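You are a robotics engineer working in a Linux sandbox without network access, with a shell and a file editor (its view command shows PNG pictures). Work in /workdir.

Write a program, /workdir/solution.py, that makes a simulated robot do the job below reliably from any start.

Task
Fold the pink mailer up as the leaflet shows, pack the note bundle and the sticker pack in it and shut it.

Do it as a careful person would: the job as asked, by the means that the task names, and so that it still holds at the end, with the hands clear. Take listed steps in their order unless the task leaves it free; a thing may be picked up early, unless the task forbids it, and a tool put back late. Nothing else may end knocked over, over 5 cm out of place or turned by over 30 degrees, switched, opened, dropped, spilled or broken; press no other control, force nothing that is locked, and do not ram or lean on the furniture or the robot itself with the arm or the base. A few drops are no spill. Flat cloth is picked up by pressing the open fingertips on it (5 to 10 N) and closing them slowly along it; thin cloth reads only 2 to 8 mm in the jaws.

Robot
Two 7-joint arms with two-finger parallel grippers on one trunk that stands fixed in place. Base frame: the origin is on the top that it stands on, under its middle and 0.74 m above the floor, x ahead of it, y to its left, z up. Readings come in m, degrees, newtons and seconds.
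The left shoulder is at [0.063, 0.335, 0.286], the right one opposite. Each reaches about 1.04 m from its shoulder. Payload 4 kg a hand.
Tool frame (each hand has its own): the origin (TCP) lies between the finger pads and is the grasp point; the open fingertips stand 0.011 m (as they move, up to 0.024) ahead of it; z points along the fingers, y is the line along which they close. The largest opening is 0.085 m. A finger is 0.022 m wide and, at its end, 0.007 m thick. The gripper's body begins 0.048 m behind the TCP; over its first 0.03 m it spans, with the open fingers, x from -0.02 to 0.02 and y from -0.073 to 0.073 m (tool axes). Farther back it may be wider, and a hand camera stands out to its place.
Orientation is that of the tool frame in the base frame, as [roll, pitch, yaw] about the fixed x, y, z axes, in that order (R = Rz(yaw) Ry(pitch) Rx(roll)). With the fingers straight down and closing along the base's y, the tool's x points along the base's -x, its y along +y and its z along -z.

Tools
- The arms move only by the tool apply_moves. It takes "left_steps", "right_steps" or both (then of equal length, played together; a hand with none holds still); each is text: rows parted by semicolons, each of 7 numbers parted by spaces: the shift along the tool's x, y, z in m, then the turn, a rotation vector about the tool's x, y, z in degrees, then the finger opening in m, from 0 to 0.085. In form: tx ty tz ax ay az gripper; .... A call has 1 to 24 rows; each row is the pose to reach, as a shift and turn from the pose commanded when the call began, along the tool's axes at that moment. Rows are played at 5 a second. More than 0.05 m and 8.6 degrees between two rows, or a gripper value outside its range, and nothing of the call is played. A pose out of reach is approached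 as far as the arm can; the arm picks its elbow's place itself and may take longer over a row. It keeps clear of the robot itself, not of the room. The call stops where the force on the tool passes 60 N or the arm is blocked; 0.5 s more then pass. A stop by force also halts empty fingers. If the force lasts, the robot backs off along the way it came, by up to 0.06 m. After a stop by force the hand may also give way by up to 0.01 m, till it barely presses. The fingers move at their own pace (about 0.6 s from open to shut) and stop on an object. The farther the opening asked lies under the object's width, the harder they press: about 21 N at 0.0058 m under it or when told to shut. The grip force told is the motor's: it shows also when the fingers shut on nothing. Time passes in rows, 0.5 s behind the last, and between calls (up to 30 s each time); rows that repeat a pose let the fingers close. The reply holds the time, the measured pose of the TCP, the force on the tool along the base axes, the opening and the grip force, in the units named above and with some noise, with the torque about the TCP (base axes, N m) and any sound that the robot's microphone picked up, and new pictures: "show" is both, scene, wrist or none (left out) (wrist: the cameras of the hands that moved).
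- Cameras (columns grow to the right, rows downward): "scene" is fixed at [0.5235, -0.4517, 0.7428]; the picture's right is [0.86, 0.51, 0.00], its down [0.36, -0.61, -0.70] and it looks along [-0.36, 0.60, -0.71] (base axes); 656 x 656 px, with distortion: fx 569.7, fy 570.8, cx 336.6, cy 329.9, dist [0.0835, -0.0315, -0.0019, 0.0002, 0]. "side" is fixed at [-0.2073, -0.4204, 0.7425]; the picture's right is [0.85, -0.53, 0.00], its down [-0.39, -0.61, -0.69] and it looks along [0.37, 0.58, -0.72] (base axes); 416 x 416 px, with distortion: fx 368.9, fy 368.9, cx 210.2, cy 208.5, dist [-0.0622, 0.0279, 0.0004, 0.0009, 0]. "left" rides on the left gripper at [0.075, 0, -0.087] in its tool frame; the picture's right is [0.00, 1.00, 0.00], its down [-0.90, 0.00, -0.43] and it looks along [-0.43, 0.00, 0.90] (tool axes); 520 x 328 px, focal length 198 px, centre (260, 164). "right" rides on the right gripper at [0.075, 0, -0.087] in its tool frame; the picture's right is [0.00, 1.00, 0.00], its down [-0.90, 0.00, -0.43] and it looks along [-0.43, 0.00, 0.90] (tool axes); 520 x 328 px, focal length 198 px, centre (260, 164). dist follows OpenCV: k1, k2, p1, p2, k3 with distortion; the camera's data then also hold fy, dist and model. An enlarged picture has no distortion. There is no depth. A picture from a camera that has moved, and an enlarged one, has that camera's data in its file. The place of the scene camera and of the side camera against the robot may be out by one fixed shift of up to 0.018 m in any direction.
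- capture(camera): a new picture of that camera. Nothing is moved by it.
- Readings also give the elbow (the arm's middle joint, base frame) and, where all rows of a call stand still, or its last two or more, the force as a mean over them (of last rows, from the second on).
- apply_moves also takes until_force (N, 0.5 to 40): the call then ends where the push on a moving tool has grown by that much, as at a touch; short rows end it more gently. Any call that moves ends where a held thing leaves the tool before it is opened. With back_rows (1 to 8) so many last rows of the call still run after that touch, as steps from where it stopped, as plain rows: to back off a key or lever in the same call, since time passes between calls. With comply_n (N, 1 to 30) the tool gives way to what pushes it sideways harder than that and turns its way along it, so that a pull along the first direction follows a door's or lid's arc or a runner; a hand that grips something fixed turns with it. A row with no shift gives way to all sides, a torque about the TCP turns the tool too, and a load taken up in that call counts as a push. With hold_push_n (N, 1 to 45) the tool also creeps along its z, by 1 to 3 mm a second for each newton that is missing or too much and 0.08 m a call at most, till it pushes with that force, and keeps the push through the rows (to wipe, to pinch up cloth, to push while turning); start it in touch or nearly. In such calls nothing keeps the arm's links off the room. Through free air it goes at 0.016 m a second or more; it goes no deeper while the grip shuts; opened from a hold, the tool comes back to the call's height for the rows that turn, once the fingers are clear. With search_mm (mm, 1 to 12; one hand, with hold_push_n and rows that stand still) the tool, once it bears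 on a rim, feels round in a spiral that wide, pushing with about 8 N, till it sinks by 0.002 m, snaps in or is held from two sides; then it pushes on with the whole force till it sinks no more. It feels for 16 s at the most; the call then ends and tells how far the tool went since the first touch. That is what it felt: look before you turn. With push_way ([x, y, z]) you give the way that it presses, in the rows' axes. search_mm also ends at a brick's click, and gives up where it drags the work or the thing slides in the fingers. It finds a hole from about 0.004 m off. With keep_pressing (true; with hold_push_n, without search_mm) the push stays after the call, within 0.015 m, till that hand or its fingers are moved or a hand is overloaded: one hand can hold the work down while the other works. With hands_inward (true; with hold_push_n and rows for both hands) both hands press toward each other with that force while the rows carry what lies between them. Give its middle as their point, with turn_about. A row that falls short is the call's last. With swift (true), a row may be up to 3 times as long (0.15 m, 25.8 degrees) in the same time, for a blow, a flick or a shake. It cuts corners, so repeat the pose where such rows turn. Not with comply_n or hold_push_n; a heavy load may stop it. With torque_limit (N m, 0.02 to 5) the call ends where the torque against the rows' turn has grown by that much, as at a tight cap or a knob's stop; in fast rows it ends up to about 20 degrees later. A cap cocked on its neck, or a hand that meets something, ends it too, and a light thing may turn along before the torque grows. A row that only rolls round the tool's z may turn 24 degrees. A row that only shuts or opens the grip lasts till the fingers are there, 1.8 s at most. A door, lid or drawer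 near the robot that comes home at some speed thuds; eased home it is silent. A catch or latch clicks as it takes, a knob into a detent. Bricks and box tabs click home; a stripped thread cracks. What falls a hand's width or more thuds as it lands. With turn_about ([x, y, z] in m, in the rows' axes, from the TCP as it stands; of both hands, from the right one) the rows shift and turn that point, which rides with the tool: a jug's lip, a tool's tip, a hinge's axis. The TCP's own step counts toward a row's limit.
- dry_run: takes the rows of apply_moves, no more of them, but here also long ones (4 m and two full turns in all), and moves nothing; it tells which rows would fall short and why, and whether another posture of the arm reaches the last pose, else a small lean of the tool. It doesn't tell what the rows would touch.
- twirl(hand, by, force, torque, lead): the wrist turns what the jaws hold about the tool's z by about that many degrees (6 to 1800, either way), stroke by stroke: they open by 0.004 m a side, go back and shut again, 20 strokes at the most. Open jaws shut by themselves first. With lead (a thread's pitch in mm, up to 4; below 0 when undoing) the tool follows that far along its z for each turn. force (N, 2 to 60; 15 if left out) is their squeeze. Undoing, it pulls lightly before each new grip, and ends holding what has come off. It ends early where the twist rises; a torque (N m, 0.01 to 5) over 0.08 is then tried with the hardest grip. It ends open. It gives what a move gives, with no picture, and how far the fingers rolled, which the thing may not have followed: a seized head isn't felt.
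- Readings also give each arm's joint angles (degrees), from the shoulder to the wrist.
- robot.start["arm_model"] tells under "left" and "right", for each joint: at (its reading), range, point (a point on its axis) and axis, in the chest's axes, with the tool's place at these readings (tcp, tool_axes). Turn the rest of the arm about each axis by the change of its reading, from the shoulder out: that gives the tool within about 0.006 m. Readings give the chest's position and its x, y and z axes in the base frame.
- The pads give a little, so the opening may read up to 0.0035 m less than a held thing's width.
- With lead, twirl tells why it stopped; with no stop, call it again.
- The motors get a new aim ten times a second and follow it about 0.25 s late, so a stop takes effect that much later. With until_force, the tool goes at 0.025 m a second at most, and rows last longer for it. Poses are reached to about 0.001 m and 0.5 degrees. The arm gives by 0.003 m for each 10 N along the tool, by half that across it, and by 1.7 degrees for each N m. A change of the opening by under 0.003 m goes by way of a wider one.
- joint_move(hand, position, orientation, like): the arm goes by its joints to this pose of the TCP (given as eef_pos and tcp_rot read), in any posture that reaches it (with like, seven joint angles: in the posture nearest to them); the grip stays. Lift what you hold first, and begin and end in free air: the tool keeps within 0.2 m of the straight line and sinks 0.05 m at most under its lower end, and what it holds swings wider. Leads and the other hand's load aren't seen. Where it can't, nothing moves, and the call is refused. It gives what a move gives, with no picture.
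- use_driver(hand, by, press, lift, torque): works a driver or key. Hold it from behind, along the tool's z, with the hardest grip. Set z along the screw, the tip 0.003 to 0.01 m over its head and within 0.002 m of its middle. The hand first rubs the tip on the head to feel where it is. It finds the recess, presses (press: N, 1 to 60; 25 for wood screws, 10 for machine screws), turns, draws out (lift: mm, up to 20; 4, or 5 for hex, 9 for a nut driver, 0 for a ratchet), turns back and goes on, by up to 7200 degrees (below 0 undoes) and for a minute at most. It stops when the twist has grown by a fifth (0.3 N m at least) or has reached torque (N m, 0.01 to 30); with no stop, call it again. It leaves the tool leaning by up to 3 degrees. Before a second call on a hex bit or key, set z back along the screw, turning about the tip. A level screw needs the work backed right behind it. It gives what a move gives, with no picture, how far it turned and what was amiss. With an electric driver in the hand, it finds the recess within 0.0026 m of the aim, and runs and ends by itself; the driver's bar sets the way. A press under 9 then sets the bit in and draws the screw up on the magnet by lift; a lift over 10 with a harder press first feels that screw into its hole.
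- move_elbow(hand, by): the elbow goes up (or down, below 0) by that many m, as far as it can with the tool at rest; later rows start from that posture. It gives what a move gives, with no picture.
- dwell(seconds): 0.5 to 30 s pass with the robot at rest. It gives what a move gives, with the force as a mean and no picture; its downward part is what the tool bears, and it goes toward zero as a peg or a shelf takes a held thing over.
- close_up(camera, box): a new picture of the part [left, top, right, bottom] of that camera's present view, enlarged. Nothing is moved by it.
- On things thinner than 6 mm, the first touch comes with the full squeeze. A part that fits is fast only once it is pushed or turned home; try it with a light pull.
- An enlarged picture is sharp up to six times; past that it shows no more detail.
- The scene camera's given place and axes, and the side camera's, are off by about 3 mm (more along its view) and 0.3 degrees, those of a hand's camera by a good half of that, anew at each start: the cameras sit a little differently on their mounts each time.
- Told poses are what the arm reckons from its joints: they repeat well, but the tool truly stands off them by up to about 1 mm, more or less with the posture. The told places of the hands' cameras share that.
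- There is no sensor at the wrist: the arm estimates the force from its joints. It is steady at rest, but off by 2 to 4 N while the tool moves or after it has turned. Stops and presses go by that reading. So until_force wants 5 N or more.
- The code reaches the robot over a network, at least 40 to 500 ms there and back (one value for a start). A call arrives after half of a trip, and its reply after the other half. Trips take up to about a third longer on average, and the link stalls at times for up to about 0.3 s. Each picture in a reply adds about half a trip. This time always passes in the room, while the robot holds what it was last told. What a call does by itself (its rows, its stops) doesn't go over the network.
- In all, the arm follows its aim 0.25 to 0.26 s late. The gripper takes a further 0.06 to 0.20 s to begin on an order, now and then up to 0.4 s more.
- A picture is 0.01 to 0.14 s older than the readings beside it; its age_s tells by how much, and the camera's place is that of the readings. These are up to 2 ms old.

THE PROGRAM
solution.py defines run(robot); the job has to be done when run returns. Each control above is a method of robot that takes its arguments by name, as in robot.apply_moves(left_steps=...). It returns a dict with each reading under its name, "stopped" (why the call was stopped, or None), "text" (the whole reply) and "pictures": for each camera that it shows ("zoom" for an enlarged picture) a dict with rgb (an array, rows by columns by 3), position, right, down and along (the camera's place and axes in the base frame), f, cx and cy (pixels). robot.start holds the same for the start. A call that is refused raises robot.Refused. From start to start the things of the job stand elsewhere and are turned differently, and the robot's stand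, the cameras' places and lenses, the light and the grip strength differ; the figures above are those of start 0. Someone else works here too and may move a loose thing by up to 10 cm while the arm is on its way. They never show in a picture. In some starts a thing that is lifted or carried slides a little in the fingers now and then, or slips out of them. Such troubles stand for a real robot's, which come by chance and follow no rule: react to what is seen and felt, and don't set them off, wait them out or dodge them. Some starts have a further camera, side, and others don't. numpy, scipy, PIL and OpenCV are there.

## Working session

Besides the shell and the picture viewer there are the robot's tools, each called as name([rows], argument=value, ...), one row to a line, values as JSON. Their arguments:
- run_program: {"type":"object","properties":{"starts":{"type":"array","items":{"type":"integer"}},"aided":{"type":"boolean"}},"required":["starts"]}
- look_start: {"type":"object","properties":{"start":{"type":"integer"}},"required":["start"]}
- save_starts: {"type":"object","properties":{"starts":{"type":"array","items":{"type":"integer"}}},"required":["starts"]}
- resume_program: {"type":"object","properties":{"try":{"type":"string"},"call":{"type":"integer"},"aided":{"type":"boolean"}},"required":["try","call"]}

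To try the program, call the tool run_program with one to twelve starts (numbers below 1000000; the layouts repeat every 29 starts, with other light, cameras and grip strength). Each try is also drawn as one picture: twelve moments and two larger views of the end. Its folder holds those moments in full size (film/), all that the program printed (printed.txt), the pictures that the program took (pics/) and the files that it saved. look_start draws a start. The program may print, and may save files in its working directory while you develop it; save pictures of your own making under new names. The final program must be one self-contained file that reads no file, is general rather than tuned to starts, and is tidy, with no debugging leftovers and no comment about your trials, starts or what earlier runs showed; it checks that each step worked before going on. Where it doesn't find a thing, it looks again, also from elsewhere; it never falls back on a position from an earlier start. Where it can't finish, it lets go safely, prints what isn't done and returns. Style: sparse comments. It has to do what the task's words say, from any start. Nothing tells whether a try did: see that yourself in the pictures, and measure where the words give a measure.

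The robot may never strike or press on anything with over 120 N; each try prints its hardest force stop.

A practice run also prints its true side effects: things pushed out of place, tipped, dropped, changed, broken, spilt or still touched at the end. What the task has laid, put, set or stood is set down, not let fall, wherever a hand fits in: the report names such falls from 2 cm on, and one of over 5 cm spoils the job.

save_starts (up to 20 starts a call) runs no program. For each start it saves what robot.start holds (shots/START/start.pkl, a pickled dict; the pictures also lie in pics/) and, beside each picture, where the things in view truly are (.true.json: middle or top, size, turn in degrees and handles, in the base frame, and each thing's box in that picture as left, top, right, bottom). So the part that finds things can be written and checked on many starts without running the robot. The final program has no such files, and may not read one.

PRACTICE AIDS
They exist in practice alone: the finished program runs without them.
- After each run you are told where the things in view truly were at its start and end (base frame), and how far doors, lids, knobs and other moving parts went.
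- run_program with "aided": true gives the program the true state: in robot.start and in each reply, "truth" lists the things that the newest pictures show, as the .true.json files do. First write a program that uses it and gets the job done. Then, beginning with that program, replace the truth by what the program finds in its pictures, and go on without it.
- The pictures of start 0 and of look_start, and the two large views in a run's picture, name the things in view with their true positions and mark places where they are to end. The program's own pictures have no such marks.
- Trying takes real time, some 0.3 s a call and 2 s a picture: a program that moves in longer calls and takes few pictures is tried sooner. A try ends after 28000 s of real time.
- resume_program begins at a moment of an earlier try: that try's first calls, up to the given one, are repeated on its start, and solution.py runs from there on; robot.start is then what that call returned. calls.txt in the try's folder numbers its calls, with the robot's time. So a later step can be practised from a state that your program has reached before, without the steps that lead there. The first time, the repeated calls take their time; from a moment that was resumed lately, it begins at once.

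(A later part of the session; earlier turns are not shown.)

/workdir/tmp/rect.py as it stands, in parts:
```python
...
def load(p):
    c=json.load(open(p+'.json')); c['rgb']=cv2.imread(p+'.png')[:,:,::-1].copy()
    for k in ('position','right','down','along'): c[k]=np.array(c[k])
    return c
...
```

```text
truly, at the end (base frame, m): pink mailer middle [0.207, -0.001, 0.001], turned 90.0 degrees; note bundle middle [0.206, -0.039, 0.011], turned -179.0 degrees; pink mailer inside top [0.203, -0.001, 0.002], turned 90.0 degrees; sticker pack middle [0.201, 0.032, 0.011], turned -2.0 degrees; pink mailer left wall top middle [0.207, -0.084, 0.058], turned to 91.3 degrees (shut 90.0, open 0.0); pink mailer right wall top middle [0.207, 0.083, 0.058], turned to 91.8 degrees (shut 90.0, open 0.0); pink mailer left front ear middle [0.24, -0.084, 0.03], turned to 89.5 degrees (shut 90.0, open 0.0); pink mailer right front ear middle [0.24, 0.083, 0.03], turned to 89.5 degrees (shut 90.0, open 0.0); pink mailer left lid wing middle [0.209, -0.079, 0.036], turned to 88.4 degrees (shut 90.0, open 0.0); pink mailer right lid wing middle [0.208, 0.078, 0.036], turned to 87.7 degrees (shut 90.0, open 0.0); pink mailer left outer wall middle [0.207, -0.087, 0.03], turned to 89.5 degrees (shut 90.0, open 0.0); pink mailer right outer wall middle [0.207, 0.085, 0.03], turned to 89.6 degrees (shut 90.0, open 0.0); pink mailer left inner wall middle [0.207, -0.082, 0.03], turned to 88.5 degrees (shut 90.0, open 0.0); pink mailer right inner wall middle [0.207, 0.081, 0.03], turned to 88.7 degrees (shut 90.0, open 0.0); pink mailer left back ear middle [0.176, -0.084, 0.027], turned to 89.5 degrees (shut 90.0, open 0.0); pink mailer right back ear middle [0.176, 0.083, 0.027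], turned to 89.5 degrees (shut 90.0, open 0.0)
truly, parts that move: pink mailer right front ear turns from 90 (shut) to 0 (open) degrees: -0 at the start, -19.7 to 156.2 on the way, 89.5 at the end; pink mailer right inner wall turns from 90 (shut) to 0 (open) degrees: 0 at the start, 0 to 130.4 on the way, 88.7 at the end; pink mailer right wall top turns from 90 (shut) to 0 (open) degrees: 0 at the start, 0 to 92.1 on the way, 91.8 at the end; pink mailer right outer wall turns from 90 (shut) to 0 (open) degrees: -0 at the start, -0.2 to 90.5 on the way, 89.6 at the end; pink mailer front wall turns from 90 (shut) to 0 (open) degrees: 0 at the start, 0 to 146.1 on the way, 85.6 at the end; pink mailer left front ear turns from 90 (shut) to 0 (open) degrees: -0 at the start, -19.7 to 157.9 on the way, 89.5 at the end; pink mailer right back ear turns from 90 (shut) to 0 (open) degrees: 0 at the start, -25.8 to 154.1 on the way, 89.5 at the end; pink mailer left outer wall turns from 90 (shut) to 0 (open) degrees: -0 at the start, -0 to 90.5 on the way, 89.5 at the end
The mailer is folded, packed and shut.

start 231: the program ran to its end; ended at 525 s after 265 calls; force stops 0; side effects: none; picture: runs/088_start231/film.png
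truly, at the start (base frame, m): pink mailer middle [0.212, -0.016, 0.001], turned 84.0 degrees; note bundle middle [0.27, -0.386, 0.009], turned -47.0 degrees; pink mailer inside top [0.208, -0.016, 0.002], turned 84.0 degrees; sticker pack middle [0.202, 0.329, 0.009], turned -153.0 degrees; pink mailer right front ear middle [0.306, 0.082, 0.001], turned to -0.0 degrees (shut 90.0, open 0.0); pink mailer right inner wall middle [0.231, 0.158, 0.001], turned to 0.0 degrees (shut 90.0, open 0.0); pink mailer right wall top middle [0.228, 0.128, 0.001], turned to 0.0 degrees (shut 90.0, open 0.0); pink mailer front wall middle [0.296, -0.026, 0.001], turned to 0.0 degrees (shut 90.0, open 0.0); pink mailer right outer wall middle [0.224, 0.097, 0.001], turned to -0.0 degrees (shut 90.0, open 0.0); pink mailer left front ear middle [0.283, -0.133, 0.001], turned to -0.0 degrees (shut 90.0, open 0.0); pink mailer right back ear middle [0.141, 0.1, 0.001], turned to 0.0 degrees (shut 90.0, open 0.0); pink mailer left inner wall middle [0.193, -0.191, 0.001], turned to 0.0 degrees (shut 90.0, open 0.0); pink mailer left wall top middle [0.196, -0.161, 0.001], turned to 0.0 degrees (shut 90.0, open 0.0); pink mailer left outer wall middle [0.199, -0.13, 0.001], turned to -0.0 degrees (shut 90.0, open 0.0); pink mailer back wall middle [0.128, -0.007, 0.001], turned to -0.0 degrees (shut 90.0, open 0.0)
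truly, at the end (base frame, m): pink mailer middle [0.209, 0.004, 0.001], turned 90.0 degrees; note bundle middle [0.21, 0.039, 0.011], turned 180.0 degrees; pink mailer inside top [0.205, 0.004, 0.002], turned 90.0 degrees; pink mailer right wall top middle [0.209, 0.088, 0.058], turned to 93.7 degrees (shut 90.0, open 0.0); pink mailer left wall top middle [0.209, -0.08, 0.058], turned to 92.1 degrees (shut 90.0, open 0.0); pink mailer right front ear middle [0.242, 0.088, 0.03], turned to 89.5 degrees (shut 90.0, open 0.0); pink mailer left front ear middle [0.243, -0.079, 0.03], turned to 89.5 degrees (shut 90.0, open 0.0); pink mailer right lid wing middle [0.21, 0.083, 0.036], turned to 87.7 degrees (shut 90.0, open 0.0); pink mailer left lid wing middle [0.211, -0.074, 0.036], turned to 88.5 degrees (shut 90.0, open 0.0); pink mailer right outer wall middle [0.209, 0.09, 0.03], turned to 89.6 degrees (shut 90.0, open 0.0); pink mailer right inner wall middle [0.209, 0.086, 0.03], turned to 86.7 degrees (shut 90.0, open 0.0); pink mailer left outer wall middle [0.209, -0.082, 0.03], turned to 89.5 degrees (shut 90.0, open 0.0); pink mailer left inner wall middle [0.209, -0.077, 0.03], turned to 87.6 degrees (shut 90.0, open 0.0); pink mailer right back ear middle [0.178, 0.088, 0.027], turned to 89.5 degrees (shut 90.0, open 0.0); pink mailer left back ear middle [0.178, -0.079, 0.027], turned to 89.5 degrees (shut 90.0, open 0.0); pink mailer lid middle [0.209, 0.004, 0.057], turned to 89.8 degrees (shut 90.0, open 0.0)
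truly, parts that move: pink mailer right front ear turns from 90 (shut) to 0 (open) degrees: -0 at the start, -21 to 155.2 on the way, 89.5 at the end; pink mailer right inner wall turns from 90 (shut) to 0 (open) degrees: 0 at the start, 0 to 130 on the way, 86.7 at the end; pink mailer right wall top turns from 90 (shut) to 0 (open) degrees: 0 at the start, 0 to 94.1 on the way, 93.7 at the end; pink mailer front wall turns from 90 (shut) to 0 (open) degrees: 0 at the start, 0 to 146.6 on the way, 85.5 at the end; pink mailer right outer wall turns from 90 (shut) to 0 (open) degrees: -0 at the start, -0.2 to 90.5 on the way, 89.6 at the end; pink mailer left front ear turns from 90 (shut) to 0 (open) degrees: -0 at the start, -21 to 157 on the way, 89.5 at the end; pink mailer right back ear turns from 90 (shut) to 0 (open) degrees: 0 at the start, -22.8 to 154.1 on the way, 89.5 at the end; pink mailer left inner wall turns from 90 (shut) to 0 (open) degrees: 0 at the start, 0 to 133.2 on the way, 87.6 at the end
The mailer is folded, packed and shut.

start 232: the program ran to its end; ended at 612 s after 292 calls; force stops 1, the hardest at 60 N; side effects: none; picture: runs/088_start232/film.png
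truly, at the start (base frame, m): pink mailer middle [0.162, 0.111, 0.001], turned 115.0 degrees; note bundle middle [0.01, -0.187, 0.009], turned 61.0 degrees; pink mailer inside top [0.159, 0.109, 0.002], turned 115.0 degrees; sticker pack middle [0.242, 0.372, 0.009], turned 120.0 degrees; pink mailer left front ear middle [0.284, 0.049, 0.001], turned to -0.0 degrees (shut 90.0, open 0.0); pink mailer front wall middle [0.238, 0.147, 0.001], turned to 0.0 degrees (shut 90.0, open 0.0); pink mailer left outer wall middle [0.211, 0.008, 0.001], turned to -0.0 degrees (shut 90.0, open 0.0); pink mailer left wall top middle [0.225, -0.02, 0.001], turned to 0.0 degrees (shut 90.0, open 0.0); pink mailer left inner wall middle [0.238, -0.048, 0.001], turned to 0.0 degrees (shut 90.0, open 0.0); pink mailer right front ear middle [0.191, 0.244, 0.001], turned to -0.0 degrees (shut 90.0, open 0.0); pink mailer left back ear middle [0.134, -0.022, 0.001], turned to 0.0 degrees (shut 90.0, open 0.0); pink mailer back wall middle [0.086, 0.075, 0.001], turned to -0.0 degrees (shut 90.0, open 0.0); pink mailer right outer wall middle [0.113, 0.215, 0.001], turned to -0.0 degrees (shut 90.0, open 0.0); pink mailer right wall top middle [0.1, 0.242, 0.001], turned to 0.0 degrees (shut 90.0, open 0.0)
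truly, at the end (base frame, m): pink mailer middle [0.209, 0.005, 0.001], turned 90.0 degrees; note bundle middle [0.203, -0.028, 0.011], turned -2.0 degrees; pink mailer inside top [0.205, 0.005, 0.002], turned 90.0 degrees; sticker pack middle [0.222, 0.038, 0.011], turned 179.0 degrees; pink mailer right wall top middle [0.21, 0.088, 0.058], turned to 90.4 degrees (shut 90.0, open 0.0); pink mailer left wall top middle [0.208, -0.079, 0.058], turned to 89.1 degrees (shut 90.0, open 0.0); pink mailer right front ear middle [0.243, 0.088, 0.03], turned to 89.5 degrees (shut 90.0, open 0.0); pink mailer left front ear middle [0.242, -0.079, 0.03], turned to 89.5 degrees (shut 90.0, open 0.0); pink mailer right lid wing middle [0.211, 0.083, 0.036], turned to 87.7 degrees (shut 90.0, open 0.0); pink mailer left lid wing middle [0.21, -0.073, 0.036], turned to 88.5 degrees (shut 90.0, open 0.0); pink mailer right outer wall middle [0.21, 0.091, 0.03], turned to 89.6 degrees (shut 90.0, open 0.0); pink mailer right inner wall middle [0.21, 0.086, 0.03], turned to 90.1 degrees (shut 90.0, open 0.0); pink mailer left outer wall middle [0.208, -0.081, 0.03], turned to 89.5 degrees (shut 90.0, open 0.0); pink mailer left inner wall middle [0.208, -0.076, 0.03], turned to 90.6 degrees (shut 90.0, open 0.0); pink mailer right back ear middle [0.179, 0.088, 0.027], turned to 89.5 degrees (shut 90.0, open 0.0); pink mailer left back ear middle [0.178, -0.079, 0.027], turned to 89.5 degrees (shut 90.0, open 0.0)
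truly, parts that move: pink mailer left front ear turns from 90 (shut) to 0 (open) degrees: -0 at the start, -19.5 to 157.5 on the way, 89.5 at the end; pink mailer front wall turns from 90 (shut) to 0 (open) degrees: 0 at the start, 0 to 146.1 on the way, 86 at the end; pink mailer left outer wall turns from 90 (shut) to 0 (open) degrees: -0 at the start, -0 to 90.6 on the way, 89.5 at the end; pink mailer left wall top turns from 90 (shut) to 0 (open) degrees: 0 at the start, 0 to 90.4 on the way, 89.1 at the end; pink mailer left inner wall turns from 90 (shut) to 0 (open) degrees: 0 at the start, 0 to 135.4 on the way, 90.6 at the end; pink mailer right front ear turns from 90 (shut) to 0 (open) degrees: -0 at the start, -19.5 to 154.4 on the way, 89.5 at the end; pink mailer left back ear turns from 90 (shut) to 0 (open) degrees: 0 at the start, -24.4 to 154.1 on the way, 89.5 at the end; pink mailer back wall turns from 90 (shut) to 0 (open) degrees: -0 at the start, -0 to 147.7 on the way, 91.2 at the end
While trying to lock the left side wall: a move was stopped: stopped in row 8 (left hand): the force on the tool passed its limit at 60 N (the readings are from after the stop); the commanded pose is now the measured one.
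The mailer is folded, packed and shut.

start 233: the program ran to its end; ended at 622 s after 269 calls; force stops 0; side effects: none; picture: runs/088_start233/film.png
truly, at the start (base frame, m): pink mailer middle [0.19, -0.013, 0.001], turned 107.0 degrees; note bundle middle [0.194, -0.315, 0.009], turned -5.0 degrees; pink mailer inside top [0.186, -0.014, 0.002], turned 107.0 degrees; sticker pack middle [0.049, 0.224, 0.009], turned 14.0 degrees; pink mailer front wall middle [0.27, 0.011, 0.001], turned to 0.0 degrees (shut 90.0, open 0.0); pink mailer right front ear middle [0.238, 0.115, 0.001], turned to -0.0 degrees (shut 90.0, open 0.0); pink mailer left front ear middle [0.3, -0.092, 0.001], turned to -0.0 degrees (shut 90.0, open 0.0); slotted wall middle [0.222, -0.545, 0.044], turned 90.0 degrees; pink mailer right outer wall middle [0.157, 0.097, 0.001], turned to -0.0 degrees (shut 90.0, open 0.0); pink mailer left inner wall middle [0.24, -0.181, 0.001], turned to 0.0 degrees (shut 90.0, open 0.0); pink mailer right wall top middle [0.148, 0.126, 0.001], turned to 0.0 degrees (shut 90.0, open 0.0); pink mailer left outer wall middle [0.223, -0.122, 0.001], turned to -0.0 degrees (shut 90.0, open 0.0)
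truly, at the end (base frame, m): pink mailer middle [0.201, 0.003, 0.001], turned 89.0 degrees; note bundle middle [0.2, 0.036, 0.011], turned -2.0 degrees; pink mailer inside top [0.197, 0.003, 0.002], turned 89.0 degrees; sticker pack middle [0.192, -0.03, 0.011], turned -178.0 degrees; pink mailer right wall top middle [0.203, 0.087, 0.058], turned to 95.1 degrees (shut 90.0, open 0.0); pink mailer left wall top middle [0.199, -0.081, 0.058], turned to 87.1 degrees (shut 90.0, open 0.0); pink mailer right front ear middle [0.235, 0.086, 0.029], turned to 89.5 degrees (shut 90.0, open 0.0); pink mailer left front ear middle [0.232, -0.081, 0.029], turned to 89.5 degrees (shut 90.0, open 0.0); pink mailer right lid wing middle [0.204, 0.081, 0.036], turned to 87.7 degrees (shut 90.0, open 0.0); pink mailer left lid wing middle [0.201, -0.075, 0.036], turned to 88.7 degrees (shut 90.0, open 0.0); pink mailer right outer wall middle [0.203, 0.089, 0.03], turned to 89.6 degrees (shut 90.0, open 0.0); pink mailer right inner wall middle [0.203, 0.084, 0.03], turned to 85.3 degrees (shut 90.0, open 0.0); pink mailer left outer wall middle [0.199, -0.083, 0.03], turned to 89.5 degrees (shut 90.0, open 0.0); pink mailer left inner wall middle [0.199, -0.078, 0.03], turned to 92.4 degrees (shut 90.0, open 0.0); pink mailer right back ear middle [0.172, 0.087, 0.027], turned to 89.5 degrees (shut 90.0, open 0.0); pink mailer left back ear middle [0.168, -0.08, 0.027], turned to 89.5 degrees (shut 90.0, open 0.0)
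truly, parts that move: pink mailer front wall turns from 90 (shut) to 0 (open) degrees: 0 at the start, 0 to 146.1 on the way, 87.5 at the end; pink mailer right front ear turns from 90 (shut) to 0 (open) degrees: -0 at the start, -19.7 to 154.7 on the way, 89.5 at the end; pink mailer left front ear turns from 90 (shut) to 0 (open) degrees: -0 at the start, -19.7 to 157.4 on the way, 89.5 at the end; pink mailer right outer wall turns from 90 (shut) to 0 (open) degrees: -0 at the start, -0.2 to 90.5 on the way, 89.6 at the end; pink mailer left inner wall turns from 90 (shut) to 0 (open) degrees: 0 at the start, 0 to 134.8 on the way, 92.4 at the end; pink mailer right wall top turns from 90 (shut) to 0 (open) degrees: 0 at the start, 0 to 95.6 on the way, 95.1 at the end; pink mailer left outer wall turns from 90 (shut) to 0 (open) degrees: -0 at the start, -0 to 90.6 on the way, 89.5 at the end; pink mailer left wall top turns from 90 (shut) to 0 (open) degrees: 0 at the start, 0 to 88.6 on the way, 87.1 at the end
The mailer is folded, packed and shut.
```

```bash
cd /workdir
python3 - <<'E'
import glob,cv2,numpy as np,json
def crop(f,at,half,size=200):
    c=json.load(open(f[:-4]+'.json')); im=cv2.imread(f)
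    g=lambda *ks:next(np.array(c[k]) for k in ks if k in c)
    d=np.array(at)-g('position'); z=d@g('along'); fl=g('f','fx'); u=fl*(d@g('right'))/z+g('cx'); v=fl*(d@g('down'))/z+g('cy'); k=size/(2*fl*half/z)
    return cv2.warpAffine(im,np.array([[k,0,size/2-k*u],[0,k,size/2-k*v]]),(size,size),flags=cv2.INTER_CUBIC)
T=[]
for s in range(222,234):
    F=sorted(glob.glob(f'runs/088_start{s}/pics/*_left.png'))
    a=crop(F[-6],(0.22,0,0.03),0.12); b=crop(F[-1],(0.21,0,0.04),0.12); cv2.putText(a,str(s),(5,20),0,0.7,(0,255,255),2); T.append(np.hstack([a,b]))
cv2.imwrite('tmp/m.png',np.vstack([np.hstack(T[i:i+3]) for i in range(0,12,3)]))
E
md5sum solution.py runs/088_start233/solution.py; grep -nE "open\(|pickle|truth|self\.check|log\(['\"]" solution.py; grep -n '#' solution.py | grep -v -- '-----' | cut -c1-150
```

```text
671df509a50eb820f9b4a4be652b1525  solution.py
671df509a50eb820f9b4a4be652b1525  runs/088_start233/solution.py
219:# Its frame: x along the front wall, y toward the lid, mm. A side is +1 or -1, the sign of x.
450:                # Card that springs off a pad stops the call and slackens both hands.
1023:    # Back down along the same arc, or the hand would catch on the flap's edge.
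1684:        # Bowing the hands rights the lid gently; shutting the fingers on it aslant would jerk the items under the flap.
```

View /workdir/tmp/m.png

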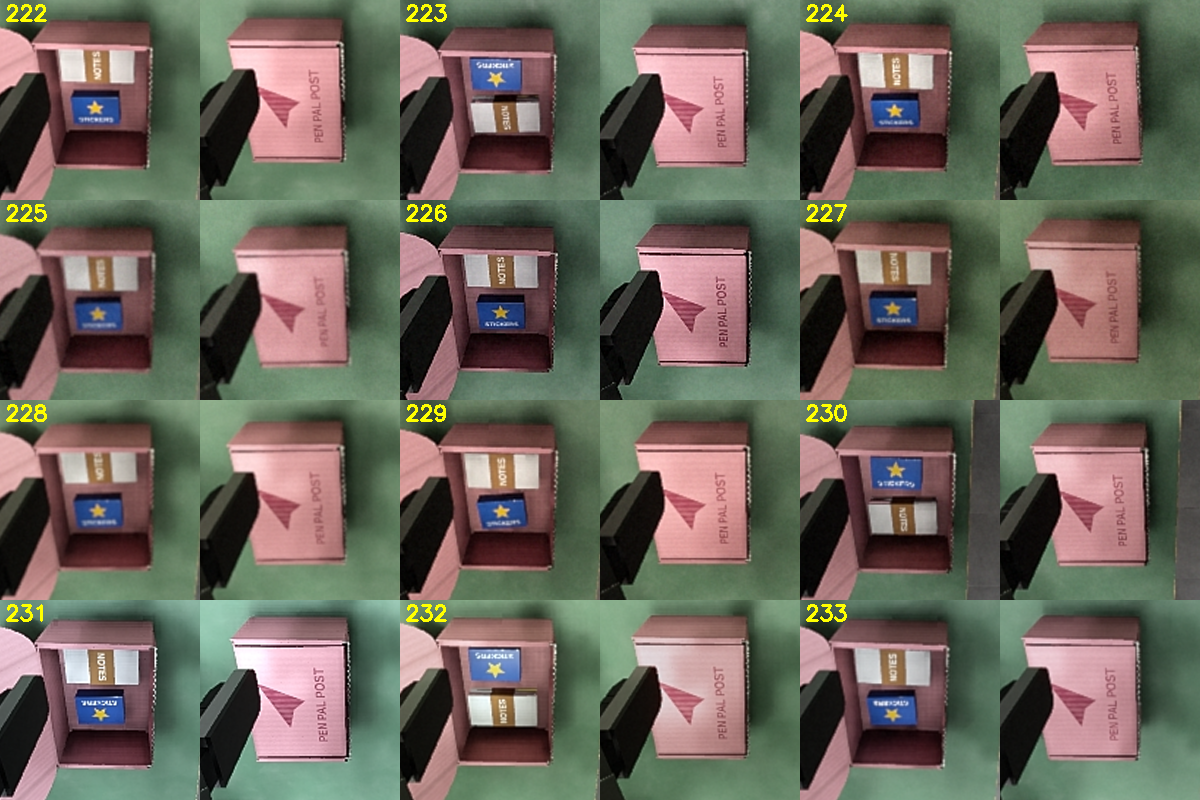

